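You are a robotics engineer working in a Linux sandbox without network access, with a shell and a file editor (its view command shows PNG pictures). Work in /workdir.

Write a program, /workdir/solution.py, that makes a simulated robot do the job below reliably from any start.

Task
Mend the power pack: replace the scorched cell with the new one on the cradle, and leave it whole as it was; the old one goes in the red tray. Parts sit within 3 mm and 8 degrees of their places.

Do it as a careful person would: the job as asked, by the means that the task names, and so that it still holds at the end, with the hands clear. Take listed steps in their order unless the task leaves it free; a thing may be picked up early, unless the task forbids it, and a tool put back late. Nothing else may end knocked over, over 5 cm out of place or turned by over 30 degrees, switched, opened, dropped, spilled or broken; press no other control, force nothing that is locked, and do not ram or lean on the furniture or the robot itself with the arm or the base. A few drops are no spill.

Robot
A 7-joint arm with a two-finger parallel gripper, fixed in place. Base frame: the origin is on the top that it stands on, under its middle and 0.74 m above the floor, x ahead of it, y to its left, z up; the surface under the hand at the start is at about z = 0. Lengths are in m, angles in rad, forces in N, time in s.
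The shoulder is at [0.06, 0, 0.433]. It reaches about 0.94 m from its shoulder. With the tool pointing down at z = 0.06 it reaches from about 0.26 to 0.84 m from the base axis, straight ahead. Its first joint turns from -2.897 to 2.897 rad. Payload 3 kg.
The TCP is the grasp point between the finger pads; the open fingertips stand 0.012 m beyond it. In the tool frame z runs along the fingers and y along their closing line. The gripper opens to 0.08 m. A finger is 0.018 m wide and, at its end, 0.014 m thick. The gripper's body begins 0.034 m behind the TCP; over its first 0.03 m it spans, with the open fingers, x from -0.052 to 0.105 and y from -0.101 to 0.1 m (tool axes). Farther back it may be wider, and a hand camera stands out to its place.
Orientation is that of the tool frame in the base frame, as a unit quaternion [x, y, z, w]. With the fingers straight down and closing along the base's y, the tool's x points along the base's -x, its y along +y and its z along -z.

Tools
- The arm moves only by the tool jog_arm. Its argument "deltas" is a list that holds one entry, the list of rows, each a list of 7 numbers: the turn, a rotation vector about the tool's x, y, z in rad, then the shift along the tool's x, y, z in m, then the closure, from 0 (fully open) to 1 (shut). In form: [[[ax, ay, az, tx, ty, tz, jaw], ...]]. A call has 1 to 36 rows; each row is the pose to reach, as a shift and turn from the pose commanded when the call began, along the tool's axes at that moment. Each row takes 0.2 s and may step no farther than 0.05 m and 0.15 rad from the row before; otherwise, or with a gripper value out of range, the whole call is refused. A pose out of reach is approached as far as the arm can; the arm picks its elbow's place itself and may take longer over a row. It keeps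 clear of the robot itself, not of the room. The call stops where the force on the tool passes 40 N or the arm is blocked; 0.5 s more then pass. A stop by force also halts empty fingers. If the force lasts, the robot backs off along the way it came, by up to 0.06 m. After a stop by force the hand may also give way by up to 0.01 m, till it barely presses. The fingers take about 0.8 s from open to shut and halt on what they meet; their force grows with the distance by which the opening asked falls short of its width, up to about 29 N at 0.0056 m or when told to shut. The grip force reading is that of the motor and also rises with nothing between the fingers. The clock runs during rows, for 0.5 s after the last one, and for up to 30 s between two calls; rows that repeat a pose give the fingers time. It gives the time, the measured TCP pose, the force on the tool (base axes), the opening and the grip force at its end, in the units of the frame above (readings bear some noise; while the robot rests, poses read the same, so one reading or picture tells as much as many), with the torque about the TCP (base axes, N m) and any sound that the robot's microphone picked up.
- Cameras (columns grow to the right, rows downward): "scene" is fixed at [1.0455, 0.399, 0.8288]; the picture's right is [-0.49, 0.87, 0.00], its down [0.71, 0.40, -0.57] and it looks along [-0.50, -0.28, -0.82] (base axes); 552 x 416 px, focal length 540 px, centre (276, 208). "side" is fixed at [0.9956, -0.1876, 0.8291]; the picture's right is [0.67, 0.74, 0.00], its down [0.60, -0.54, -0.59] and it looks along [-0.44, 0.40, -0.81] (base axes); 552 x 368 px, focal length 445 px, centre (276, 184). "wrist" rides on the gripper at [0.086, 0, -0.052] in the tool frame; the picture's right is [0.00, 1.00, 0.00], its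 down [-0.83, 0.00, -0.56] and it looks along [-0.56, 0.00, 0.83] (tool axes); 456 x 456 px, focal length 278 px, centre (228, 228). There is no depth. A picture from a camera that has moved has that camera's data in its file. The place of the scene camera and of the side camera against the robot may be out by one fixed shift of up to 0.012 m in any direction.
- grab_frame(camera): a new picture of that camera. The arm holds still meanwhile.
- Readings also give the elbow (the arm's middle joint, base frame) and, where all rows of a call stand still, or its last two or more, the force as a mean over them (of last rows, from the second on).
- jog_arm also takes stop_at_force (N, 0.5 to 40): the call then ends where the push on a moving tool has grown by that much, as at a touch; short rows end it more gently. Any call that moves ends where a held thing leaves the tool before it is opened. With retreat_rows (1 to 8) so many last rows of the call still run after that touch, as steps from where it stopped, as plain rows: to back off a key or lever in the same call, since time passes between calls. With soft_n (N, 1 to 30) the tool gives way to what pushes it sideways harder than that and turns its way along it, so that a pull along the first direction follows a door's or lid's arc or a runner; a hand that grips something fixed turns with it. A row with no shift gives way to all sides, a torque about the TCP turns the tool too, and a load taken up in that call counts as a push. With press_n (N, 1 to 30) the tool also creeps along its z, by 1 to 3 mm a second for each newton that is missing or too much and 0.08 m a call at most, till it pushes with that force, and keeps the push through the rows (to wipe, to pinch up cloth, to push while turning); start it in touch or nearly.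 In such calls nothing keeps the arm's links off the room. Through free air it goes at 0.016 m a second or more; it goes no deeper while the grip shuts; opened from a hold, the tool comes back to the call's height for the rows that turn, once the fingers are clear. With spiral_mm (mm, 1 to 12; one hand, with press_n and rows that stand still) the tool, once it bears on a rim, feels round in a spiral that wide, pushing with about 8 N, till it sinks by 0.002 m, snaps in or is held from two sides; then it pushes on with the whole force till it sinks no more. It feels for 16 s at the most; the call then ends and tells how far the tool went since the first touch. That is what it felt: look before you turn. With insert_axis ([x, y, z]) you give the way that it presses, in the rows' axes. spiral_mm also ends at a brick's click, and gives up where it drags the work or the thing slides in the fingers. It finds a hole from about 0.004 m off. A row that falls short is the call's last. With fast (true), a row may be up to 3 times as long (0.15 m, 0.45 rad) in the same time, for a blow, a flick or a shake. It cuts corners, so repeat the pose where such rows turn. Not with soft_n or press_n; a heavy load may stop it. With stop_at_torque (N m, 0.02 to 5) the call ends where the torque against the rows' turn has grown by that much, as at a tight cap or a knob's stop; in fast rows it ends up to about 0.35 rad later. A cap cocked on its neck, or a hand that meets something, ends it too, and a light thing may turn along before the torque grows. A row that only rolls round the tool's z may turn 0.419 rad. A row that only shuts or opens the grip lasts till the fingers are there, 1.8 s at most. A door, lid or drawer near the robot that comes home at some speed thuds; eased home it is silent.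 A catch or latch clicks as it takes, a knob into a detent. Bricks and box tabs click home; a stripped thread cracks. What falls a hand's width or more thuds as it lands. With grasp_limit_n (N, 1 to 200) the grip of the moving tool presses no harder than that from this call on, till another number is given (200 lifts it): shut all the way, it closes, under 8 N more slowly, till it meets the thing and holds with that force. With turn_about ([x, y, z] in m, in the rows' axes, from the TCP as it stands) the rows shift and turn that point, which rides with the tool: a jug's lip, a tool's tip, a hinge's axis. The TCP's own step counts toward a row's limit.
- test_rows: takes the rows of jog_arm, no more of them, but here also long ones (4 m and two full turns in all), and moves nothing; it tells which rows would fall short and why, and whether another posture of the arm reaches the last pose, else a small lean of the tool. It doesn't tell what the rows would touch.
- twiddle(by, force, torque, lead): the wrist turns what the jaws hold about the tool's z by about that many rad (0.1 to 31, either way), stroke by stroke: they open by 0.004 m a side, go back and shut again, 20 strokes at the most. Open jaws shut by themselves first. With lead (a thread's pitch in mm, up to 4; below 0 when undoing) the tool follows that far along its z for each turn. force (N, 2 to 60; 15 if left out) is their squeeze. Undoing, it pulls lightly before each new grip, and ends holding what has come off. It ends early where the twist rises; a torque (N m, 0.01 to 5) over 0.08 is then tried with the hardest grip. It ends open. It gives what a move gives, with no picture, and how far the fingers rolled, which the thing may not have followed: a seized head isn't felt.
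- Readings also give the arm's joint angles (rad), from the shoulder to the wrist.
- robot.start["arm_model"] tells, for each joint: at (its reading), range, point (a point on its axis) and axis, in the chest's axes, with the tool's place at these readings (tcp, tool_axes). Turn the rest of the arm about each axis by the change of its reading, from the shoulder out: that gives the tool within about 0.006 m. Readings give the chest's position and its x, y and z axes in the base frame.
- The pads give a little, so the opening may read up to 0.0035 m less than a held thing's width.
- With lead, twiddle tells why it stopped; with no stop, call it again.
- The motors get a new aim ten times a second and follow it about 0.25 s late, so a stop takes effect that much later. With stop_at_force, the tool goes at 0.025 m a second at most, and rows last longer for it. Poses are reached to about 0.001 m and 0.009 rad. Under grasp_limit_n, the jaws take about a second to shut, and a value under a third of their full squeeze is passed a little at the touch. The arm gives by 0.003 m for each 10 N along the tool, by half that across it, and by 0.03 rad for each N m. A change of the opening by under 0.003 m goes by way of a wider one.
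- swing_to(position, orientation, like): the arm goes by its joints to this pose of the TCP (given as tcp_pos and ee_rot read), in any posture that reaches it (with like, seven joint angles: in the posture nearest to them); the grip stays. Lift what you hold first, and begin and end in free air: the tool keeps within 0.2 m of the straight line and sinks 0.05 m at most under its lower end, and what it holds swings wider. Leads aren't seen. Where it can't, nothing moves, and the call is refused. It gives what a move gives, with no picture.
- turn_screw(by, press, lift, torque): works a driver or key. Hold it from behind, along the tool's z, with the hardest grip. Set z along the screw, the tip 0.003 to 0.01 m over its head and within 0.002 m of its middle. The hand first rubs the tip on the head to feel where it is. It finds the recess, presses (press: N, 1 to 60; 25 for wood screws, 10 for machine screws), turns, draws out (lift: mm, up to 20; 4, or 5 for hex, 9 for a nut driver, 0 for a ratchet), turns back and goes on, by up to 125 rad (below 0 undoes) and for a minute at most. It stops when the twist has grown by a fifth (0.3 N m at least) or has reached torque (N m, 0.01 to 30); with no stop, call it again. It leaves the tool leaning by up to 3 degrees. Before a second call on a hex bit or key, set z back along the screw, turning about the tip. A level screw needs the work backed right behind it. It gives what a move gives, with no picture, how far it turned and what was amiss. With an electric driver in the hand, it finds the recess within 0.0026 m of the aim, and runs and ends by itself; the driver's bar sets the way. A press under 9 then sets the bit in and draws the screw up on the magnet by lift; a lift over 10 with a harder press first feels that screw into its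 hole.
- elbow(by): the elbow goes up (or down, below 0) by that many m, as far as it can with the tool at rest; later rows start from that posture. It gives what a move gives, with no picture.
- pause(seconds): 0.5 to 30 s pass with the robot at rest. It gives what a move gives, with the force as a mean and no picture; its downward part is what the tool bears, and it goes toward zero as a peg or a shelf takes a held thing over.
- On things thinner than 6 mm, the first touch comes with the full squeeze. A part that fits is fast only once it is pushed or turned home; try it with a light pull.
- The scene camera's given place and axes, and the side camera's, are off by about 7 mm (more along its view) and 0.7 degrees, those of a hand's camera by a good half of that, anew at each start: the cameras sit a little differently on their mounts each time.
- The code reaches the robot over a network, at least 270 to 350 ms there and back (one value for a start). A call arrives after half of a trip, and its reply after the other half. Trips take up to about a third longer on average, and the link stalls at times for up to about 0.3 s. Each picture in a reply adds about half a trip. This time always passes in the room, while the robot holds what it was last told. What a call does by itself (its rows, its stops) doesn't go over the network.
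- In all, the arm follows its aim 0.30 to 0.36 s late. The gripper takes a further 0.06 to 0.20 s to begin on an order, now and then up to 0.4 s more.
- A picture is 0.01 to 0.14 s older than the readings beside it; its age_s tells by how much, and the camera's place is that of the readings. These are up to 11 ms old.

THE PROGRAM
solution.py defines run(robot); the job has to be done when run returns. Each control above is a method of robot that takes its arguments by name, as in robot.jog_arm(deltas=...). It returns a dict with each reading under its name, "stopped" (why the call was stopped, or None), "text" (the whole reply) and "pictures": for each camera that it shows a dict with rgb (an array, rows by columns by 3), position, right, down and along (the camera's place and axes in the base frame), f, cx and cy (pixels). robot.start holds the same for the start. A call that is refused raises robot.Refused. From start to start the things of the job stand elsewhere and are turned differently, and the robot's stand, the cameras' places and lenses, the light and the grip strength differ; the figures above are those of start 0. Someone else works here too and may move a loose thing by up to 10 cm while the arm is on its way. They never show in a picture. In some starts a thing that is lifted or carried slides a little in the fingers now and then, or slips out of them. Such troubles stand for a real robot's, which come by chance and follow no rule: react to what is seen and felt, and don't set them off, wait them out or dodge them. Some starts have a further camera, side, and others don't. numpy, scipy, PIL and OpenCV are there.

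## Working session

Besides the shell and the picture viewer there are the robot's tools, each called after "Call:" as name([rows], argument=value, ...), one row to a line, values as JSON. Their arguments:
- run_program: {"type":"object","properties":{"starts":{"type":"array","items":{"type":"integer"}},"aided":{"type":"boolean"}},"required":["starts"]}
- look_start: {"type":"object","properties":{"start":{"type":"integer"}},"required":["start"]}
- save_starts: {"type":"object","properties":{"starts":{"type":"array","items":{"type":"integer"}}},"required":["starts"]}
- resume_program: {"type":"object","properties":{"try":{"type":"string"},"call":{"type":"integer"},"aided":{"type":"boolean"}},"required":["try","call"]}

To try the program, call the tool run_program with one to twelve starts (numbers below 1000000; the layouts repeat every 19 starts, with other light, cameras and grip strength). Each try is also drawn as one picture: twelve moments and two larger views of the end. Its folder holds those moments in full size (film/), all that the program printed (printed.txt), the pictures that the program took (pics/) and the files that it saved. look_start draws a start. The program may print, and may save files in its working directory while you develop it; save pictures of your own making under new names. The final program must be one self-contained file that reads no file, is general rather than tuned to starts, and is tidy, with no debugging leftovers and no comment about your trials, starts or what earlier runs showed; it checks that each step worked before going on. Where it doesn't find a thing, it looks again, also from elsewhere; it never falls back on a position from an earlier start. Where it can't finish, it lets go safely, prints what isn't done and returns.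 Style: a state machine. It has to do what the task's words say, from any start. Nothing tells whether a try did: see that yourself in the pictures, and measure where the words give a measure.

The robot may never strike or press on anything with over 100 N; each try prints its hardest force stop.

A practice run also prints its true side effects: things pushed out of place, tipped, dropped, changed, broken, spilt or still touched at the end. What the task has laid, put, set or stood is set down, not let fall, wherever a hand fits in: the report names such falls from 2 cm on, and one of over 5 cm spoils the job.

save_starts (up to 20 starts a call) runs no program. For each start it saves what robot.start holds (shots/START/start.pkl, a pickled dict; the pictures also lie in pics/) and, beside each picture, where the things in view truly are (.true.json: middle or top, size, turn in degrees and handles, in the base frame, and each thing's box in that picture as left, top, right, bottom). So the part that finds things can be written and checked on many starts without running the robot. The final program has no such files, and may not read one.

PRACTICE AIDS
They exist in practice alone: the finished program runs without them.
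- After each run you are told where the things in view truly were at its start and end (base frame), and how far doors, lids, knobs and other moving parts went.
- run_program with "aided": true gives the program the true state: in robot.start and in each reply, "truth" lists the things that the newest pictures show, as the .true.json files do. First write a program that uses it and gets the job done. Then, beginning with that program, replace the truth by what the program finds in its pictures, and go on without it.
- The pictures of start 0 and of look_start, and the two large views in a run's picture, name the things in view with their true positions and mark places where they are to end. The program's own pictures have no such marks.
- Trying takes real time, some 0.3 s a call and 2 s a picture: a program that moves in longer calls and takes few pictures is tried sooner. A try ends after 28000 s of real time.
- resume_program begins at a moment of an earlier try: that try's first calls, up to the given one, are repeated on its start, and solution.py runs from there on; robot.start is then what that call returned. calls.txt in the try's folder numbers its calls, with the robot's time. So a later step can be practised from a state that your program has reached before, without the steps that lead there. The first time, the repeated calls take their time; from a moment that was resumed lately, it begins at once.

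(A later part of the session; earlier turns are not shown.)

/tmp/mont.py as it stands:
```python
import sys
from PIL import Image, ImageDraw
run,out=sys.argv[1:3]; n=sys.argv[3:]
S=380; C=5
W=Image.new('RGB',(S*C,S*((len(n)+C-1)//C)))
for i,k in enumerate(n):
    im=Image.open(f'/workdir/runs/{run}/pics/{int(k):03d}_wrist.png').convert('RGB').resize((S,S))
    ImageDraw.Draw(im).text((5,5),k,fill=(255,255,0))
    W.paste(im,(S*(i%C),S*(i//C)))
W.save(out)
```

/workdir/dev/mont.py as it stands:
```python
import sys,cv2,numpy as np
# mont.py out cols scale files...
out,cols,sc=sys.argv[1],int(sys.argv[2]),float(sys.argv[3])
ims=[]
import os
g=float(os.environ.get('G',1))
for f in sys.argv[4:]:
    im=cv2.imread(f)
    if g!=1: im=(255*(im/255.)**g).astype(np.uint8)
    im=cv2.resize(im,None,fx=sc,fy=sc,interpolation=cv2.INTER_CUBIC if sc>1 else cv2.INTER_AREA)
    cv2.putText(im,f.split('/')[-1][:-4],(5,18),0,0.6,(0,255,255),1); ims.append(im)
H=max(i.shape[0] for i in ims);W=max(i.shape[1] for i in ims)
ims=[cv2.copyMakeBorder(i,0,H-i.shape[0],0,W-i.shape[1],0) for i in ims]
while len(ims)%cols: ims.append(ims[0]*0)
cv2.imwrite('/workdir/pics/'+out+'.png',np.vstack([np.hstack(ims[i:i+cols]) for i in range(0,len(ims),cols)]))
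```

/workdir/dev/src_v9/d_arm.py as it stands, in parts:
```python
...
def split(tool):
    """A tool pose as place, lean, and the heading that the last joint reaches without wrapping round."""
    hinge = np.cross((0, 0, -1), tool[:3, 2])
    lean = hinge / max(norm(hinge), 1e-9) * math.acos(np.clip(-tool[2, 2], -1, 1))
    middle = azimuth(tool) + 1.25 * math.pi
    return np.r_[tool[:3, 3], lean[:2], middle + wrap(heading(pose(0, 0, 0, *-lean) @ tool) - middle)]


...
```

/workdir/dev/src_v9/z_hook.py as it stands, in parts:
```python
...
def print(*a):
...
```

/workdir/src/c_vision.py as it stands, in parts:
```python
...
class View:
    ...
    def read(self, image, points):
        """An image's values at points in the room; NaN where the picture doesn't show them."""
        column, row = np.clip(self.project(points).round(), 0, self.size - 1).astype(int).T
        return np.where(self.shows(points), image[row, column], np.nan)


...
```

```bash
cd /workdir; cat src/d_arm.py src/e_bench.py
```

```text
# --------------------------------------------------------------------------------------------- arm

SHOULDER = np.array([0.06, 0.0])
FULL_OPENING = 0.08
PLAIN_POSTURE = np.array([0, -0.25, 0, 2.5, 0, 0.89, 0])      # joint angles, with the hand high and down


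class Trouble(Exception):
    """Something is not where, or not as, it was believed to be."""


class Failure(Exception):
    """The job cannot be finished."""


def radius(place):
    return norm(place[:2, 3] - SHOULDER)


def azimuth(place):
    return math.atan2(*(place[:2, 3] - SHOULDER)[::-1])


def tilt(matrix):
    """The angle between a frame's z axis and the vertical, up or down."""
    return math.acos(min(abs(matrix[2, 2]), 1))


def split(tool):
    """A tool pose as place, lean, and the heading that the last joint reaches without wrapping round."""
    hinge = np.cross((0, 0, -1), tool[:3, 2])
    lean = hinge / max(norm(hinge), 1e-9) * math.acos(np.clip(-tool[2, 2], -1, 1))
    middle = azimuth(tool) + 1.25 * math.pi
    return np.r_[tool[:3, 3], lean[:2], middle + wrap(heading(pose(0, 0, 0, *-lean) @ tool) - middle)]


def join(values):
    return pose(*values[:5]) @ pose(yaw=values[5]) @ DOWN


def wrist_turn(tool):
    """How far the last joint stands from the middle of its range, in the plain posture."""
    return split(tool)[5] - azimuth(tool) - 1.25 * math.pi


def wrist_allows(tool):
    """Whether the hand may be turned so. Near the base, a wide turn would roll the forearm over."""
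    return -2.76 < wrist_turn(tool) < np.interp(radius(tool), (0.3, 0.5), (0.6, 2.76))


def slack(tool):
    """How far the elbow and the wrist stand from their limits, in metres at the hand."""
    lean = math.asin(tool[:2, 2] @ (tool[:2, 3] - SHOULDER) / radius(tool))
    out = radius(tool) - 0.207 * math.sin(lean) - 0.088 * math.cos(lean)
    down = 0.433 - tool[2, 3] + 0.207 * tool[2, 2] + 0.088 * math.sin(lean)
    span = math.hypot(out, down)
    forearm = math.atan2(out, down) - math.acos(min((span ** 2 + 0.0476) / (0.786 * span), 1)) - 0.212
    return min(span - 0.212, 0.714 - span, 0.2 * (forearm - lean + 0.576), out)


def within_reach(tool):
    """The pose itself, or the nearest one farther out or in that the arm reaches."""
    away = np.array([math.cos(azimuth(tool)), math.sin(azimuth(tool))])
    shifted = (pose(*shift * away) @ tool for shift in sorted(np.arange(-40, 41) * 0.005, key=abs))
    return next((place for place in shifted if slack(place) > 0), tool)


def drawn_back(tool, by):
    """The tool moved up by so much, as steeply as it can go along its pads."""
    upward = (0, 0, 1) - tool[:3, 1] * tool[2, 1]
    return pose(*by * upward / norm(upward)) @ tool


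def line(start, end, step=0.04):
    """Tool poses in short steps from start, which is left out, to end."""
    first, last = split(start), split(end)
    count = math.ceil(max(norm((last - first)[:3]) / step, norm((last - first)[3:]) / 0.13, 1))
    return [join(values) for values in np.linspace(first, last, count + 1)[1:]]


def hand_points(opening):
    """Points on the underside of the hand, its camera and its fingers, in the tool's frame."""
    half = opening / 2
    solids = [((-0.035, -0.09, -0.034), (0.035, 0.09, -0.034)),
              ((-0.052, -0.101, -0.043), (0.052, 0.101, -0.043)),
              ((-0.052, -0.101, -0.1), (-0.052, 0.101, -0.07)),
              ((0.04, -0.05, -0.034), (0.105, 0.05, -0.034)),
              ((-0.06, -0.06, -0.16), (0.06, 0.06, -0.16)),
              ((-0.011, half + 0.03, -0.012), (0.011, half + 0.03, -0.012)),
              ((-0.009, half, 0.012), (0.009, half + 0.014, 0.012))]
    points = np.vstack([lattice(low, high, 0.012) for low, high in solids])
    return np.unique(np.vstack([points, points * (1, -1, 1)]), axis=0)


class Arm:
    """The robot's calls in terms of tool poses, all in the frame that the hand camera reports."""

    def __init__(self, robot):
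        self.robot, self.camera = robot, Camera()
        self.offsets = []           # the camera's account of the tool's place less the readings'
        self.sounds = ''
        self.opening = FULL_OPENING if robot.start['width'] > 0.075 else robot.start['width']
        self.note(robot.start)
        self.aim = self.tool
        self.first_view = self.view(robot.start['pictures']['wrist'])

    def note(self, reply):
        self.reading, self.width = np.array(reply['tcp_pos']), reply['width']
        self.tool = pose(*self.reading + (np.mean(self.offsets, 0) if self.offsets else 0))
        self.tool[:3, :3] = Rotation.from_quat(reply['ee_rot']).as_matrix()
        self.joints, self.stopped = np.array(reply['joint angles']), reply['stopped']
        self.sounds += str(reply.get('heard') or '')

    def view(self, picture, relearn=False):
        view = View(picture, self.camera, self.width, relearn)
        self.offsets.append(view.tool[:3, 3] - self.reading)
        self.tool = view.tool
        return view

    def look(self, relearn=False):
        return self.view(self.robot.grab_frame(camera='wrist')['pictures']['wrist'], relearn)

    def rows(self, path):
        closure = max(1 - self.opening / FULL_OPENING, 0)
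        steps = [vector(inv(self.aim) @ place).tolist() for place in path]
        return [[step[3:] + step[:3] + [closure] for step in steps]]

    def follow(self, path, **options):
        """Run through the poses. True if the run ended early."""
        for first in range(0, len(path), 20):
            part = line(self.aim, path[first], 0.045) + path[first + 1:first + 20]
            self.note(self.robot.jog_arm(deltas=self.rows(part), **options))
            miss = vector(inv(part[-1]) @ self.tool)
            miss = max(norm(miss[:3]), 0.13 * norm(miss[3:]))
            self.aim = self.tool if self.stopped or miss > 0.004 else blend(part[-1], self.tool, 0.3)
            if 'left the tool' in (self.stopped or ''):
                raise Trouble('the part left the fingers')
            if self.stopped or miss > 0.025:
                return True
        return False

    def travel(self, path, roughly=False):
        """Run through free air, and come to rest at the last pose, or roughly: as near as the arm gets."""
        if self.follow(path + path[-1:]) and (self.stopped or not roughly):
            raise Trouble('the arm did not get through')

    def rise(self, by):
        self.follow(line(self.aim, within_reach(drawn_back(self.aim, by)), 0.02))

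    def tool_at(self, joints):
        """The tool's pose at these joint angles."""
        model, tool = self.robot.start['arm_model'], pose(*self.robot.start['chest position'])
        for angle, at, point, axis in zip(joints, model['at'], model['point'], model['axis']):
            tool = tool @ pose(*point, *np.multiply(axis, angle - at)) @ inv(pose(*point))
        return tool @ frame_of(model['tcp'], model['tool_axes'])

    def bent(self, wanted, point):
        """Joint angles near the wanted ones that have the tool about upright and near a point."""
        def errors(joints):
            tool = self.tool_at(joints)
            return np.r_[(tool[:3, 3] - point) * (4, 4, 12), 1.5 * tool[:2, 2], joints - wanted]

        low, high = np.transpose(self.robot.start['arm_model']['range']) + [[0.03], [-0.03]]
        return least_squares(errors, np.clip(wanted, low, high), bounds=(low, high), ftol=1e-3).x

    def swing(self, joints, halvings=2):
        """Go by the joints to these angles, if the arm can; in shorter swings if a long one is refused."""
        tool = self.tool_at(joints)
        try:
            self.note(self.robot.swing_to(position=tool[:3, 3].tolist(), like=joints.tolist(),
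                                          orientation=Rotation.from_matrix(tool[:3, :3]).as_quat().tolist()))
        except self.robot.Refused:
            if halvings:
                self.swing((self.joints + joints) / 2, halvings - 1)
                self.swing(joints, halvings - 1)
            return
        self.aim = self.tool
        if self.stopped:
            raise Trouble('the arm was stopped in its swing')

    def untwist(self, towards):
        """If the arm is far from its plain posture, lead its joints back, high and towards a free place."""
        upper_arm, forearm, wrist = self.joints[2::2]
        if abs(upper_arm) < 1.2 and abs(forearm) < 1.5 and abs(wrist + wrist_turn(self.tool) + 0.8) < 2.5:
            return
        if self.aim[2, 3] < 0.1:
            self.rise(0.12 - self.aim[2, 3])
        start, here, home = self.joints, self.reading, PLAIN_POSTURE + azimuth(towards) * np.eye(7)[0]
        way = self.tool_at(home)[:3, 3] - here
        for share in np.linspace(0, 1, 9)[1:]:
            self.swing(self.bent(start + (home - start) * share, here + way * (share, share, min(2 * share, 1))))

    def feel(self, goal, force, step=0.01):
        """Go slowly and straight towards the goal. True if it met something on the way."""
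        return self.follow(line(self.aim, goal, step), stop_at_force=force)

    def settle(self, goal, within, tries=4):
        """Close in on a nearby pose until the tool is within so many metres of it, and square."""
        for _ in range(tries):
            miss = vector(inv(goal) @ self.tool)
            if abs(miss * (1, 1, 0.3, 0.03, 0.06, 0.12)).max() < within or self.feel(goal, 8):
                break

    def set_fingers(self, opening, **options):
        self.opening = opening
        self.follow([self.aim] * 3, **options)

    def reaches(self, *goals):
        """Whether the arm gets to these poses, one after the other."""
        if not all(wrist_allows(goal) and slack(goal) > 0 for goal in goals):
            return False
        if all(slack(goal) > 0.015 and radius(goal) > 0.33 and tilt(goal) < 0.35 for goal in goals):
            return True
        way = [within_reach(tool) for tool in line(self.aim, raised(goals[0], 0.05), 0.2)]
        try:
            reply = self.robot.test_rows(deltas=self.rows([*way[len(way) // 2::4], *goals]))
        except self.robot.Refused:
            return False
        return not reply.get('would fall short')


# ------------------------------------------------------------------------------------------- bench

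class Thing:
    """Something on the bench, and where it was last seen."""

    def __init__(self, name, shape, place=None):
        self.name, self.shape, self.place = name, shape, place


# How each kind of part is handled. It is gripped across its y, where the fingers read its width, with
# the TCP over its middle by rise. faces are the ways in which it can lie, the best first. It goes
# into its seat in stages, pausing at the given heights.
Kind = namedtuple('Kind', 'name shape material width rise faces stages snaps')
UPRIGHT, ON_END, UPSIDE_DOWN = np.eye(4), pose(pitch=-math.pi / 2), pose(pitch=math.pi)
BAR_FACES = (UPRIGHT, pose(roll=math.pi / 2), DOWN)
CLIP_FACES = (UPRIGHT, ON_END, ON_END @ pose(yaw=math.pi / 2), UPSIDE_DOWN)
KINDS = {kind.name: kind for kind in (
    Kind('cover', COVER, 'black', 0.0396, 0.006, BAR_FACES, (0.007,), True),
    Kind('clip', CLIP, 'steel', 0.0285, 0.0075, CLIP_FACES, (0.024, 0.012, 0.006), True),
    Kind('board', BOARD, 'green', 0.0155, 0.0075, BAR_FACES, (0.007,), False),
    Kind('retainer', RETAINER, 'cream', 0.0233, 0.0093, BAR_FACES, (0.009,), False),
    Kind('new cell', NEW_CELL, 'purple', 0.0174, 0.0075, (UPRIGHT,), (0.02,), False),
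    Kind('scorched cell', OLD_CELL, 'red', 0.0174, 0.0075, (UPRIGHT,), (), False))}
ROOM = 0.018                # how much wider than a part the fingers open
LEAFLET_SLOPE = 2.0         # of the face of the leaflet that stands beside the pack
LEANS = (-0.42, 0.85)       # how far the hand can pitch with its fingertips on the table


class Part(Thing):
    """A thing that the hand moves. seat is its pose in the pack, spot its first choice on the table."""

    def __init__(self, name, seat, spot, at='seat'):
        self.kind = KINDS[name]
        super().__init__(name, self.kind.shape, seat)
        self.seat, self.spot = seat, spot
        self.at = at                # 'seat', 'aside', 'tray', or None if it is in no proper place
        self.face = UPRIGHT         # the way in which it lies
        self.held = None            # its pose in the tool's frame while it is held
        self.poor_holds = []        # such poses that were tried in vain
        self.leads = []             # places to look at if it is not known just how it lies
        self.is_cell, self.is_bar = name.endswith('cell'), self.kind.faces is BAR_FACES

    def points(self):
        return lattice(self.shape.low, self.shape.high, 0.012)

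    def extent(self, lying):
        """The low and the high corner of the room that it takes up when it is turned this way."""
        turned = apply(lying, self.shape.corners)
        return turned.min(0), turned.max(0)

    def resting(self, frame, face):
        """Its pose when it lies on this face on the table, with a frame's place and heading."""
        return at_height(level(frame), -self.extent(face)[0][2]) @ face

    def ways_to_lie(self):
        """Pairs of a face and a turn near it: a bar may lie propped up askew, a small part at any heading."""
        if self.is_bar:
            return [(pose(roll=round(step / 3) * math.pi / 2), pose(roll=step * math.pi / 6)) for step in range(12)]
        turns = np.radians(range(0, 360, 180 if self.is_cell else 30))
        return [(face, pose(yaw=turn) @ face) for face in self.kind.faces for turn in turns]

    def waist(self, lying):
        """The corners of the boxes that make up its middle, when it is turned this way."""
        return apply(lying, np.vstack([corners(b.low, b.high) for b in self.shape.hull if b.low[0] < 0 < b.high[0]]))

    def span(self, face):
        """What the fingers read when they hold it across the y of this face."""
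        return self.kind.width if abs(face[1, 1]) > 0.99 else np.ptp(self.waist(face)[:, 1]) - 0.0004

    @property
    def width(self):
        return self.span(self.face)

    def laying(self, held):
        """The best face that the hand can lay it on with this hold: rank, face, and the turn to let go in.

        The turn may fall short of the face by as much as the part will then topple by itself.
        """
        for rank, face in enumerate(self.kind.faces):
            for variant in (face, HALF_TURN @ face @ HALF_TURN):
                up = held[:3, :3] @ variant[2, :3]
                needed = math.atan2(up[0], -up[2])
                pitch = np.clip(needed, *LEANS)
                if math.hypot(needed - pitch, up[1]) < 0.45:
                    turn = DOWN @ pose(pitch=pitch) @ pose(0, 0, 0, *vector(held)[3:])
                    return rank, variant, pose(yaw=-heading(turn @ inv(variant))) @ turn
        turn = DOWN @ pose(0, 0, 0, *vector(held)[3:])
        return len(self.kind.faces), turn, turn

    def tipping(self, place):
        """How a fingertip on its upper left edge rolls a bar over: the tool's way, and the bar's new pose.

        The cover on its side is pressed down after a short arc, so that its foot skids back under it.
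        """
        frame = at_height(level(place), 0)
        _, edge, top = self.waist(inv(frame) @ place).max(0)
        lap, sweep = (0.005, 0.5) if self.name == 'cover' and place[2, 2] > -0.5 else (0.003 + top / 8, 1.3)
        way = [(edge - lap + (top + 0.001) * math.sin(angle), top * math.cos(angle) + 0.002 * math.sin(angle))
               for angle in np.linspace(0, sweep, 3 + round(10 * sweep))]
        end, low = way[-1][0] + 0.004, 0.27 * top + 0.002
        way += list(np.linspace(way[-1], (end, low), 2 + round(abs(way[-1][1] - low) / 0.0025))[1:])
        way += [(end + clear, low) for clear in (0.003, 0.007, 0.012)]
        return ([frame @ pose(0, y - self.kind.width / 2 - ROOM / 2, z + 0.012) @ DOWN for y, z in way],
                frame @ pose(0, end - top, roll=-math.pi / 2) @ inv(frame @ pose(0, edge)) @ place)


class Bench:
    """The pack's surroundings: where the table is bare, and what the hand has to keep clear of."""

    def __init__(self, pack, views):
        self.pack, self.things = pack, []
        self.doubtful = []          # places on the table where something unseen may lie
        self.ground = ground = Ground(pack, 0.6, 0.01)
        self.bare = ground.evidence(views, 'table', 0) > 0.5
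        strip = lattice((-0.2, 0.1, 0), (0.1, 0.3, 0), 0.01)
        room = {side: ground.lookup(self.bare, apply(pack, strip * (1, side, 1))).mean()
                for side in (-1, 1)}
        self.side = max(room, key=room.get)
        self.tall = self.carve(views)
        free_side = self.side * apply(inv(pack), ground.points)[:, 1] > -0.06
        under_arm = norm(ground.points[:, :2] - SHOULDER, axis=1) < 0.22
        self.tall[(free_side | under_arm).reshape(ground.shape)] = 0
        self.leaflet = self.leaflet_face()

    def carve(self, views):
        """Bounds on the height of things: the air is free where a view sees the table through it."""
        heights = np.full(len(self.ground.points), 0.3, 'f4')
        for view in views:
            flat = sum(view.likeness(material) for material in ('table', 'red', 'blue', 'purple'))
            flat = cv2.erode(cv2.medianBlur(flat, 5), np.ones((3, 3)))
            for height in np.arange(0, 0.3, 0.01):
                free = view.read(flat, self.ground.points + (0, 0, height)) > 0.6
                heights[free] = np.minimum(heights[free], height)
        return cv2.morphologyEx(heights.reshape(self.ground.shape), cv2.MORPH_CLOSE, np.ones((3, 3)))

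    def leaflet_face(self):
        """A tighter bound for the leaflet, which leans back farther than the views tell: a slope from its foot."""
        places = apply(inv(self.pack), self.ground.points)[:, :2] * (1, -self.side)
        solid = (self.tall.ravel() > 0.03) & (abs(places) < (0.33, 0.4)).all(1)
        choices = (places[solid] @ (math.sin(turn), math.cos(turn)) - foot
                   for turn in np.linspace(-0.5, 0.5, 101) for foot in np.arange(0.06, 0.3, 0.002))
        behind = max(choices, key=lambda gaps: np.sum(np.tanh(gaps / 0.005) * ramp(abs(gaps), 0.04, 0.02)))
        heights = np.ones(len(places))
        heights[solid] = LEAFLET_SLOPE * (abs(behind) + 0.004)
        return heights.reshape(self.ground.shape)

    def admit(self, tool, opening):
        """Take note that the hand has room at this pose."""
        points = apply(tool, hand_points(opening))
        column, row = self.ground.cells(points)
        bounds = np.full(self.tall.shape, 1, 'f4')
        np.minimum.at(bounds, (row, column), np.maximum(points[:, 2] - 0.007, 0))
        self.tall = np.minimum(self.tall, cv2.erode(bounds, np.ones((3, 3))))

    def tops(self, points, margin, skip=()):
        """The height of whatever stands within a margin of each point."""
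        tops = self.ground.lookup(np.minimum(self.tall, self.leaflet + 2 * LEAFLET_SLOPE * margin), points)
        for thing in self.things:
            if thing in skip or thing.place is None:
                continue
            upright = at_height(level(thing.place), 0)
            local = apply(inv(upright), points)[:, :2]
            for solid in thing.shape.hull:
                box_corners = apply(inv(upright) @ thing.place, corners(solid.low, solid.high))
                low, high = box_corners.min(0), box_corners.max(0)
                over = ((local > low[:2] - margin) & (local < high[:2] + margin)).all(1)
                tops[over] = np.maximum(tops[over], high[2])
        return tops

    def depths(self, tools, body, margin, skip=(), floor=0.0):
        """How far points that ride with the tool reach into things, at each of the tool's poses."""
        points = np.vstack([apply(tool, body) for tool in tools])
        tops = self.tops(points, margin, skip)
        depths = np.where(tops > max(floor, 0), tops, floor) - points[:, 2]
        return depths.reshape(len(tools), -1).max(1)

    def lifts(self, tools, opening, load=None):
        """How much higher each tool pose has to be for the hand and its load to pass freely."""
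        body = hand_points(opening)
        if load:
            body = np.vstack([body, apply(load.held, load.points())])
        return np.maximum(self.depths(tools, body, 0.012, [load], 0.014) + 0.006, 0)

    def cleared(self, tool, opening, load=None):
        """The nearest pose over this one that is free and in reach."""
        for _ in range(2):
            tool = within_reach(raised(tool, self.lifts([tool], opening, load)[0]))
        return tool

    def aside(self, tool, x):
        """The tool moved, without turning, to this x on the pack's free side."""
        moved = tool.copy()
        moved[:2, 3] = apply(self.pack, (x, self.side * 0.06, 0))[:2]
        return moved

    def route(self, start, goal, opening, load=None):
        """The lowest free way, direct or by the free side, that rises and sinks only once."""
        here, there = (apply(inv(self.pack), end[:3, 3])[0] for end in (start, goal))
        turn = [self.aside(start, there), self.aside(goal, there)]
        ways = []
        for detour in ([], turn, [self.aside(start, here), *turn]):
            if not all(wrist_allows(stop) and slack(stop) > 0 for stop in detour):
                continue
            stops = [start, *detour, goal]
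            path = [start] + [within_reach(tool) for leg in zip(stops, stops[1:])
                              for tool in line(*leg, 0.02 if load else 0.04)]
            needs = np.array([tool[2, 3] for tool in path]) + self.lifts(path, opening, load)
            needs = np.max([needs, np.r_[needs[1:], 0], np.r_[0, needs[:-1]]], 0)
            heights = np.minimum(np.maximum.accumulate(needs), np.maximum.accumulate(needs[::-1])[::-1])
            ways.append((heights.max() + 0.001 * len(path), [*map(at_height, path, heights)]))
        path = min(ways, key=lambda way: way[0])[1]
        stops = [start, *map(within_reach, [path[0], *path, path[-1]]), goal]
        return [tool for leg in zip(stops, stops[1:]) for tool in line(*leg, 0.045)]

    def guesses(self, part, lead):
        """Faces and poses that a part may lie in at a lead: on what is under most of it, or under its middle."""
        for face, lying in part.ways_to_lie():
            guess = part.resting(lead, lying)
            tops = np.minimum(self.tops(apply(guess, part.points()), 0, [part]), 0.046)
            broad, high = np.median(tops), tops[abs(part.points()[:, 0]) < 0.04].max()
            for height in (broad, high) if high > broad + 0.008 else (broad,):
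                yield face, raised(guess, height)

    def is_free(self, part, place, margin):
        """Whether the table is bare under a part at this place, and for a margin round it."""
        frame = at_height(level(place @ inv(part.face)), 0)
        outline = apply(inv(frame) @ place, part.shape.corners)[:, :2]
        points = apply(frame, lattice((*outline.min(0) - margin, 0), (*outline.max(0) + margin, 0), 0.01))
        return self.ground.lookup(self.bare, points).mean() > 0.97 and not self.tops(points, 0, [part]).any()

    def rolls(self, part, place, margin):
        """The ways with room to roll a fallen bar towards upright: the tool's poses, and the bar's new one."""
        hand, rolls = hand_points(part.kind.width + ROOM), []
        for flip, turn in itertools.product((UPRIGHT, HALF_TURN), repeat=2):
            way, tipped = part.tipping(place @ flip)
            ends = [way[0] @ turn, way[-1] @ turn]
            if (tipped[2, 2] > place[2, 2] + 0.5 and all(wrist_allows(end) and slack(end) > 0.005 for end in ends)
                    and self.is_free(part, tipped, margin)
                    and self.depths(ends, hand, margin / 2, [part], -1).max() < 0):
                rolls.append(([tool @ turn for tool in way], tipped @ flip))
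        return sorted(rolls, key=lambda roll: abs(wrist_turn(roll[0][0]) + 0.8))

    def spots(self, part, lying, shun):
        """Poses on the free side for a part turned this way: the best first, those near shunned places last."""
        low, high = part.extent(lying)
        shunned = apply(inv(self.pack), [place[:3, 3] for place in (shun, *self.doubtful)])[:, :2] * (1, self.side)
        for x, y, _ in sorted(lattice((-0.24, 0.06, 0), (0.16, 0.3, 0), 0.01), key=lambda point: (
                (abs(point[:2] - shunned) < high[:2] + 0.065).all(1).sum(), norm(point[:2] - part.spot))):
            yield self.pack @ pose(x, self.side * y, -low[2]) @ lying
```

```bash
cd /workdir; cat src/z_hook.py; cat dev/inj_base.py; sed -n '/^class Ground/,$p' src/c_vision.py
```

```text
# ---- DEV HOOK
import pickle as _pickle, time as _time, traceback as _tb
_L = dict(truth=[], t=0, n=0, calls=0, log=[], job=None, state='')
_T0 = _time.time()
_out = open('log.txt', 'w'); _print = print; _SB = {}
def print(*a):
    t = ' '.join(map(str, a)); _out.write(t + '\n'); _out.flush()
    if t.startswith('Setback'):
        _SB[t[9:-1]] = _SB.get(t[9:-1], 0) + 1
    elif t.startswith('END'): _print(t, '; '.join(f'{n}x {k}' for k, n in _SB.items()).replace('the ', ''))
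    elif t.startswith('NOTE') and 'lies' in t: _print(f"{_L['t']:.0f} " + _re.sub(r' \[.*', '', t[5:]))
    elif t.startswith('Traceback'): _print(t[-350:])
    elif t.startswith(('Stopping', 'The pack', 'NOTE')): _print(f"{_L['t']:.0f} {t}"[:1500])
    elif t.startswith('Not done'): _print('Not done')
def _mm(v, n=1): return ' '.join(f'{x*1000:.{n}f}' for x in v)
_NAMES = {'cover': 'battery cover', 'clip': 'steel clip', 'retainer': 'cell retainer', 'scorched cell': 'scorched cell', 'new cell': 'cell', 'board': 'circuit board'}
def _true(name, near):
    c = [t for t in _L['truth'] if 'centre' in t and (t['name'] == _NAMES.get(name, name) or name == 'board' and 'board' in t['name'] and 'clip' not in t['name'])]
    return min(c, key=lambda t: norm(np.array(t['centre']) - near[:3, 3])) if c else None
def _off():
    a = _L['job'].arm
    return np.mean(a.offsets, 0)
def _cmp(name, place):
    t = _true(name, place)
    if t is None: return ''
    T = pose(*np.array(t['centre']) + _off(), yaw=math.radians(t['yaw']))
    d = inv(level(place)) @ T
    return f"true-est[{_mm(d[:3,3])} yaw {math.degrees(wrap(heading(d))):.1f} tilt {t['tilt']}]"
def _pk(place):
    j = _L['job']
    if j.bench is None: return ''
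    v = vector(inv(j.bench.pack) @ place)
    return f'({_mm(v[:3])} | {_mm(v[3:], 0)})'
class _Robot:
    def __init__(s, r): s.r = r; s.start = r.start; s.Refused = r.Refused
    def __getattr__(s, k):
        f = getattr(s.r, k)
        def call(**kw):
            if _time.time() - _T0 > 2200 or _L["calls"] > 800: raise RuntimeError('dev limit')
            try: o = f(**kw)
            except s.Refused as e: print('NOTE refused', k, str(e)[:200]); raise
            _L['calls'] += k != 'test_rows'
            if 'truth' in o: _L['truth'] = o['truth']
            _L['t'] = o.get('time', _L['t'])
            if k in ('jog_arm', 'swing_to') and (max(abs(o['joint angles'][2]), abs(o['joint angles'][4])) > 1.1 or k == 'swing_to'): print('      q', k, np.round(o['joint angles'], 2).tolist(), 'elbow', np.round(o['elbow'], 2).tolist())
            if k == 'test_rows': print('      test_rows short', o.get('would fall short'))
            if k == 'grab_frame':
                _L['n'] += 1
                j = _L['job']
                _L['log'].append(dict(n=_L['n'], call=_L['calls'], state=_L['state'], part=j.part and j.part.name, truth=o.get('truth'), width=j.arm.width, camera=kw['camera'], tcp=j.arm.reading))
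            if o.get('stopped') and 'changed by as much' not in o['stopped']: print(f"      STOP call {_L['calls']} t {_L['t']}: {o['stopped'][:100]} w {o['width']}")
            if k == 'jog_arm' and 'short' in o['text']: print('      SHORT', _pk(_L['job'].arm.aim), o['tcp_pos'], np.round(o['joint angles'], 2).tolist(), o['text'][:250].replace('\n', ' '))
            if o.get('heard'): print('      heard', o['heard'])
            return o
        return call
_align = align
def align(views, shape, guess, spread, blockers=(), axes=None):
    t0 = _time.process_time(); f = _align(views, shape, guess, spread, blockers, axes); j = _L['job']
    name = 'retainer' if shape in (RETAINER, BARE_RETAINER) else j.part.name if j.part else 'cover'
    if _L['state'] != 'identify' or f.support > 0.6:
        print(f"      fit#{_L['n']} {f.support:.2f} moved[{_mm(vector(inv(guess) @ f.pose))}] {_pk(f.pose)} {_cmp(name, f.pose)}" + (f' mount {_mm(vector(j.arm.camera.mount @ f.mount))}' if len(spread) > 6 else ''))
    return f
def _wrap_state(name):
    f = getattr(Job, name)
    def g(self):
        _L['state'] = name
        if name not in ('next_step',): print(f"{_L['t']:6.1f} c{_L['calls']} {name} {self.part.name if self.part else ''} {self.goal or ''}")
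        if name == 'recover': print('      tool', _pk(self.arm.tool @ DOWN), 'w', self.arm.width)
        if name == 'search': print('      last', _pk(self.part.place))
        sr = self.searches; r = f(self)
        if name == 'search': print('      leads', *map(_pk, self.part.leads))
        if name == 'identify' and sr and r.__name__ == 'next_step':
            t = _true(self.part.name, self.part.place)
            if t: print('NOTE', self.part.name, 'lies', _pk(pose(*t['centre'], yaw=math.radians(t['yaw']))), 'tilt', t['tilt'], t['foot_top_z'], '->', r.__name__, _cmp(self.part.name, self.part.place))
        if name == 'take_stock':
            print('      side', self.bench.side, 'cell', _pk(self.new.place), _cmp('new cell', self.new.place), 'tray', _pk(self.tray.place))
        if name == 'locate': print('      place', _pk(self.part.place), [t['centre'] for t in _L['truth'] if t['name'] == 'leaflet'])
        if name == 'grasp' and self.part.held is not None: print('      held', _mm(vector(DOWN @ self.part.held)), 'w', self.arm.width)
        return r
    g.__name__ = name
    setattr(Job, name, g)
_src = [n for n in vars(Job) if callable(getattr(Job, n))]
for _n in _src[_src.index('survey'):]:
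    if getattr(Job, _n).__code__.co_argcount == 1 : _wrap_state(_n)
_cg = Job.choose_grip
def _cg2(self, part):
    g = _cg(self, part)
    if g and _L['state'] == 'grasp': print(f'      grip cost {g.cost:.1f} open {g.opening} tilt {tilt(g.tool):.2f} wt {wrist_turn(g.tool):.2f}', _pk(g.tool @ DOWN))
    return g
Job.choose_grip = _cg2
_feel = Arm.feel
def _feel2(self, goal, force, *a):
    r = _feel(self, goal, force, *a)
    if r: print(f"      touch {force} at {_mm((inv(level(goal)) @ self.tool)[:3, 3])} from goal")
    return r
Arm.feel = _feel2
import os as _os, re as _re
_START = int(_re.search(r'start(\d+)', _os.getcwd()).group(1))
class _P(_pickle.Pickler):
    def persistent_id(self, o): return _CONST.get(id(o))
class _U(_pickle.Unpickler):
    def persistent_load(self, k): return _BYNAME[k]
def _consts():
    d = {k: v for k, v in globals().items() if k.isupper() and isinstance(v, (Shape, np.ndarray))}
    d.update({'K' + k: v for k, v in KINDS.items()}); return d
_BYNAME = _consts(); _CONST = {id(v): k for k, v in _BYNAME.items()}
def _flat(o, seen):
    if id(o) in _CONST: return ('C', _CONST[id(o)])
    if isinstance(o, (Job, Arm, Bench, Thing, Camera, Ground)):
        if id(o) not in seen:
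            seen[id(o)] = None
            seen[id(o)] = (type(o).__name__, {k: _flat(v, seen) for k, v in vars(o).items() if k not in ('robot', 'first_view', 'overview')})
        return ('O', id(o))
    if isinstance(o, (list, tuple)): return ('L' if isinstance(o, list) else 'T', [_flat(v, seen) for v in o])
    return ('V', o)
def _save(j, name):
    seen = {}; top = _flat(j, seen); _pickle.dump((top, seen), open(name, 'wb'))
def _load(name, r):
    top, seen = _pickle.load(open(name, 'rb')); objs = {k: object.__new__(globals()[v[0]]) for k, v in seen.items()}
    def un(t):
        k, v = t
        return _BYNAME[v] if k == 'C' else objs[v] if k == 'O' else v if k == 'V' else [un(x) for x in v] if k == 'L' else tuple(un(x) for x in v)
    for k, (_, d) in seen.items(): vars(objs[k]).update({a: un(b) for a, b in d.items()})
    j = un(top); j.robot = j.arm.robot = r; return j
def run(robot):
    r = _Robot(robot); _L['truth'] = robot.start.get('truth', [])
    if 'arm_model' not in r.start: r.start['arm_model'] = _pickle.load(open('/workdir/shots/0/start.pkl', 'rb'))['arm_model']
    if 'pictures' not in r.start or 'wrist' not in r.start['pictures']: r.start['pictures'] = robot.grab_frame(camera='wrist')['pictures']
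    j = Job.__new__(Job); _L['job'] = j; j.__init__(r)
    try:
        exec(open('/workdir/dev/inject.py').read(), globals())
        _main(j, r)
    except Exception: print(_tb.format_exc())
    print('END t', _L['t'], 'calls', _L['calls'], 'pics', _L['n'], 'setbacks', j.setbacks)
    _pickle.dump(dict(log=_L['log'], pack=j.bench and j.bench.pack, mount=j.arm.camera.mount, offset=_off(), tall=j.bench and j.bench.tall, bare=j.bench and j.bench.bare, frame=j.bench and j.bench.ground.frame), open('log.pkl', 'wb'))
def _main(j, r): j.run()
def _drop(j, x, y, z, roll=0, pitch=0, yaw=0):
    """let the held part fall from a pose over the table"""
    arm, b = j.arm, j.bench
    base = b.pack @ pose(x, b.side * y, z, yaw=yaw)
    j.go(base @ DOWN)
    goal = base @ pose(roll=roll) @ pose(pitch=pitch) @ DOWN
    arm.travel(line(arm.aim, goal), True)
    arm.set_fingers(0.075)
    arm.rise(0.04)
    arm.travel(line(arm.aim, raised(base, 0.04) @ DOWN), True)
    arm.set_fingers(0.0)
    j.part.held = inv(arm.tool) @ base
def _slip(j, share):
    """open the fingers at a share of the way"""
    arm, part = j.arm, j.part
    tool = (part.seat if j.goal == 'seat' else j.table_spot(part) if j.goal == 'aside' else j.tray_spot(part)) @ inv(part.held)
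    path = j.bench.route(arm.aim, j.bench.cleared(tool, arm.opening, part), arm.opening, part)
    if share < 0:    # at a distance from the pack's axis
        k = int(np.argmin([abs(abs((inv(j.bench.pack) @ p)[1, 3]) + share) for p in path]))
    else: k = int(share * (len(path) - 1))
    arm.travel(path[:k + 1]); arm.set_fingers(part.width + 0.02); arm.rise(0.015); arm.set_fingers(0.0)
def _inject(plan):
    f = Job.carry
    def carry(self):
        for e in plan:
            if (self.part.name, self.goal) == e[:2]:
                plan.remove(e); print('NOTE inject', e)
                (_drop if len(e) > 3 else _slip)(self, *e[2:])
                if _SAVE: _save(self, 'job.pkl'); print('NOTE saved at call', _L['calls'])
                if _SAVE == 'stop':
                    for v in self.look_round(self.arm.tool @ self.part.held, 0.2) if not setattr(self.part, 'place', self.arm.tool @ self.part.held) and False else (): pass
                    raise RuntimeError('stop')
                raise Trouble('the part left the fingers')
        return f(self)
    Job.carry = carry
_SAVE = None
def _shift(plan):
    """shift the belief about a part (pack frame) just before it is located"""
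    f = Job.locate
    def locate(self):
        for e in plan:
            if (self.part.name, self.goal) == e[:2]:
                plan.remove(e); print('NOTE shift', e)
                t = self.tray if len(e) > 5 else self.part
                t.place = pose(*self.bench.pack[:3, :3] @ (e[2], e[3], 0)) @ t.place @ pose(yaw=e[4])
        return f(self)
    locate.__name__ = 'locate'
    Job.locate = locate
class Ground:
    """A square map of the table, about a frame's origin and along its axes."""

    def __init__(self, frame, reach, step):
        self.frame, self.step = at_height(level(frame), 0), step
        self.half = round(reach / step)
        ticks = np.arange(-self.half, self.half + 1) * step
        self.shape = len(ticks), len(ticks)
        x, y = np.meshgrid(ticks, ticks)
        self.points = apply(self.frame, np.c_[x.ravel(), y.ravel(), np.zeros(x.size)])

    def evidence(self, views, material, height):
        """How much each place at this height looks like the material, on average over the views."""
        layers = np.array([v.read(v.likeness(material), self.points + (0, 0, height)) for v in views])
        return (np.nansum(layers, 0) / np.maximum(np.isfinite(layers).sum(0), 1)).reshape(self.shape)

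    def covered(self, views, gap):
        """How surely each place is hidden by something in all the views that show it."""
        layers = np.array([v.read(v.clutter(gap), self.points + (0, 0, 0.006)) for v in views])
        return np.nan_to_num(np.fmin.reduce(layers) * (np.isfinite(layers).sum(0) > 1)).reshape(self.shape)

    def cells(self, points):
        cells = apply(inv(self.frame), points)[:, :2] / self.step + self.half
        return np.clip(cells.round(), 0, 2 * self.half).astype(int).T

    def lookup(self, layer, points):
        column, row = self.cells(points)
        return layer[row, column]

    def rectangles(self, inside, outside, size, gap, count=1):
        """The best (score, pose) of rectangles filled with one map and ringed, past a gap, by another."""
        def sums(image, length, width):
            kernel = tuple(2 * round(side / self.step / 2) + 1 for side in (length, width))
            return cv2.boxFilter(image, -1, kernel, normalize=False), kernel[0] * kernel[1]

        length, width = size
        rim = 2 * gap + max(0.016, 3 * self.step)
        best, turns = np.zeros(self.shape, 'f4'), np.zeros(self.shape)
        for turn in np.arange(0, 180, np.clip(30 * width / length, 3, 15)):
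            rotate = cv2.getRotationMatrix2D((self.half, self.half), turn, 1)
            core, area = sums(cv2.warpAffine(inside.astype('f4'), rotate, self.shape), length, width)
            around = cv2.warpAffine(outside.astype('f4'), rotate, self.shape)
            inner, inner_area = sums(around, length + 2 * gap, width + 2 * gap)
            outer, outer_area = sums(around, length + rim, width + rim)
            score = core / area * (outer - inner) / (outer_area - inner_area)
            score = cv2.warpAffine(score, cv2.invertAffineTransform(rotate), self.shape)
            turns[score > best] = math.radians(turn)
            best = np.maximum(best, score)
        results = []
        for _ in range(count):
            row, column = np.unravel_index(best.argmax(), self.shape)
            spot = pose((column - self.half) * self.step, (row - self.half) * self.step,
                        yaw=turns[row, column])
            results.append((float(best[row, column]), self.frame @ spot))
            cv2.circle(best, (int(column), int(row)), round(max(width, length / 3) / self.step), 0, -1)
        return results
```

View /workdir/runs/067_start1031/film.png

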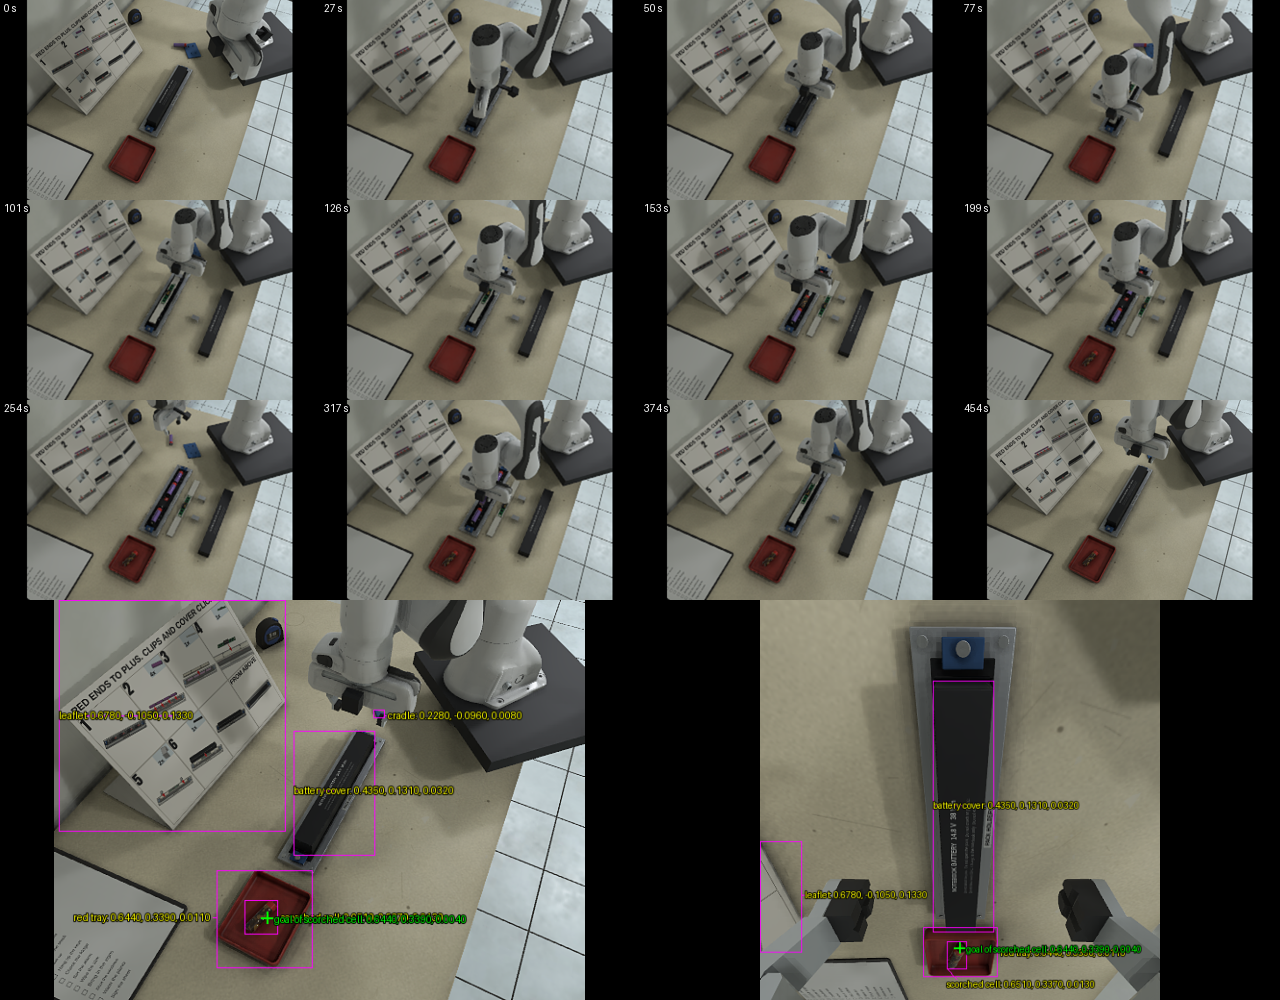

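```bash
cd /workdir; for r in 1026 1024 1033 1035; do echo $r; ls runs/067_start$r/pics | grep wrist.png | cut -c1-3 | tr '\n' ' '; echo; done
python3 - <<'E'
import glob,re
n=0;bad=[]
for f in sorted(glob.glob('/workdir/runs/0[56]*/log.txt')):
    L=open(f).read().split('\n')
    idx=[i for i,l in enumerate(L) if re.match(r' *\d+\.\d c\d+ ',l)]
    for a,b in zip(idx,idx[1:]):
        if ' set_down ' in L[a]:
            n+=1
            if not any('touch' in l for l in L[a:b]): bad.append((f.split('/')[-2],L[a].strip(),L[b].strip()))
print(n,len(bad)); [print(b) for b in bad[:30]]
E
```

```text
1026
000 002 005 007 010 013 015 018 021 023 026 035 038 046 054 056 064 071 074 081 089 091 098 101 103 109 112 119 121 123 126 128 132 134 137 141 152 154 158 160 162 167 174 176 189 196 198 200 203 208 210 221 223 229 231 235 237 242 244 250 252 260 262 278 280 287 289 308 310 316 318 329 
1024
000 002 005 007 010 013 015 018 020 023 026 034 037 045 052 055 063 071 074 081 087 090 097 099 102 109 111 118 121 123 125 128 130 133 136 142 144 148 156 158 160 163 168 171 177 179 185 187 194 196 202 204 207 209 211 214 217 219 222 230 233 235 242 248 250 261 263 269 272 283 286 292 294 301 
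1033
000 003 005 008 010 013 015 018 020 023 026 035 038 046 056 059 066 077 079 087 093 095 102 105 107 114 117 124 126 128 131 133 135 138 141 149 152 163 165 172 174 184 186 192 195 209 211 220 222 224 228 230 232 235 238 240 243 250 252 267 270 277 279 289 
1035
000 002 005 007 010 013 015 018 021 023 026 034 037 045 052 055 063 071 074 081 087 090 097 099 102 108 110 117 120 122 124 127 129 132 135 142 144 155 158 164 167 169 172 177 179 186 188 195 197 213 215 218 220 222 225 228 230 232 239 241 249 252 258 260 267 
314 0
```

```bash
cd /workdir; python3 /tmp/mont.py 067_start1026 /tmp/a.png 221 229 231 235 237 242 244 250 278 308
python3 /tmp/mont.py 067_start1024 /tmp/b.png 187 194 196 202 204 207 222 230 261 283
python3 /tmp/mont.py 067_start1033 /tmp/c.png 211 220 228 243 267
python3 /tmp/mont.py 067_start1035 /tmp/d.png 158 164 172 186 239
python3 -c "
from PIL import Image
ims=[Image.open(f'/tmp/{k}.png') for k in 'abcd']
W=Image.new('RGB',(ims[0].width,sum(i.height for i in ims)));y=0
for i in ims: W.paste(i,(0,y)); y+=i.height
W.resize((1600,int(W.height*1600/W.width))).save('/tmp/e.png')"
```

```text
(no output)
```

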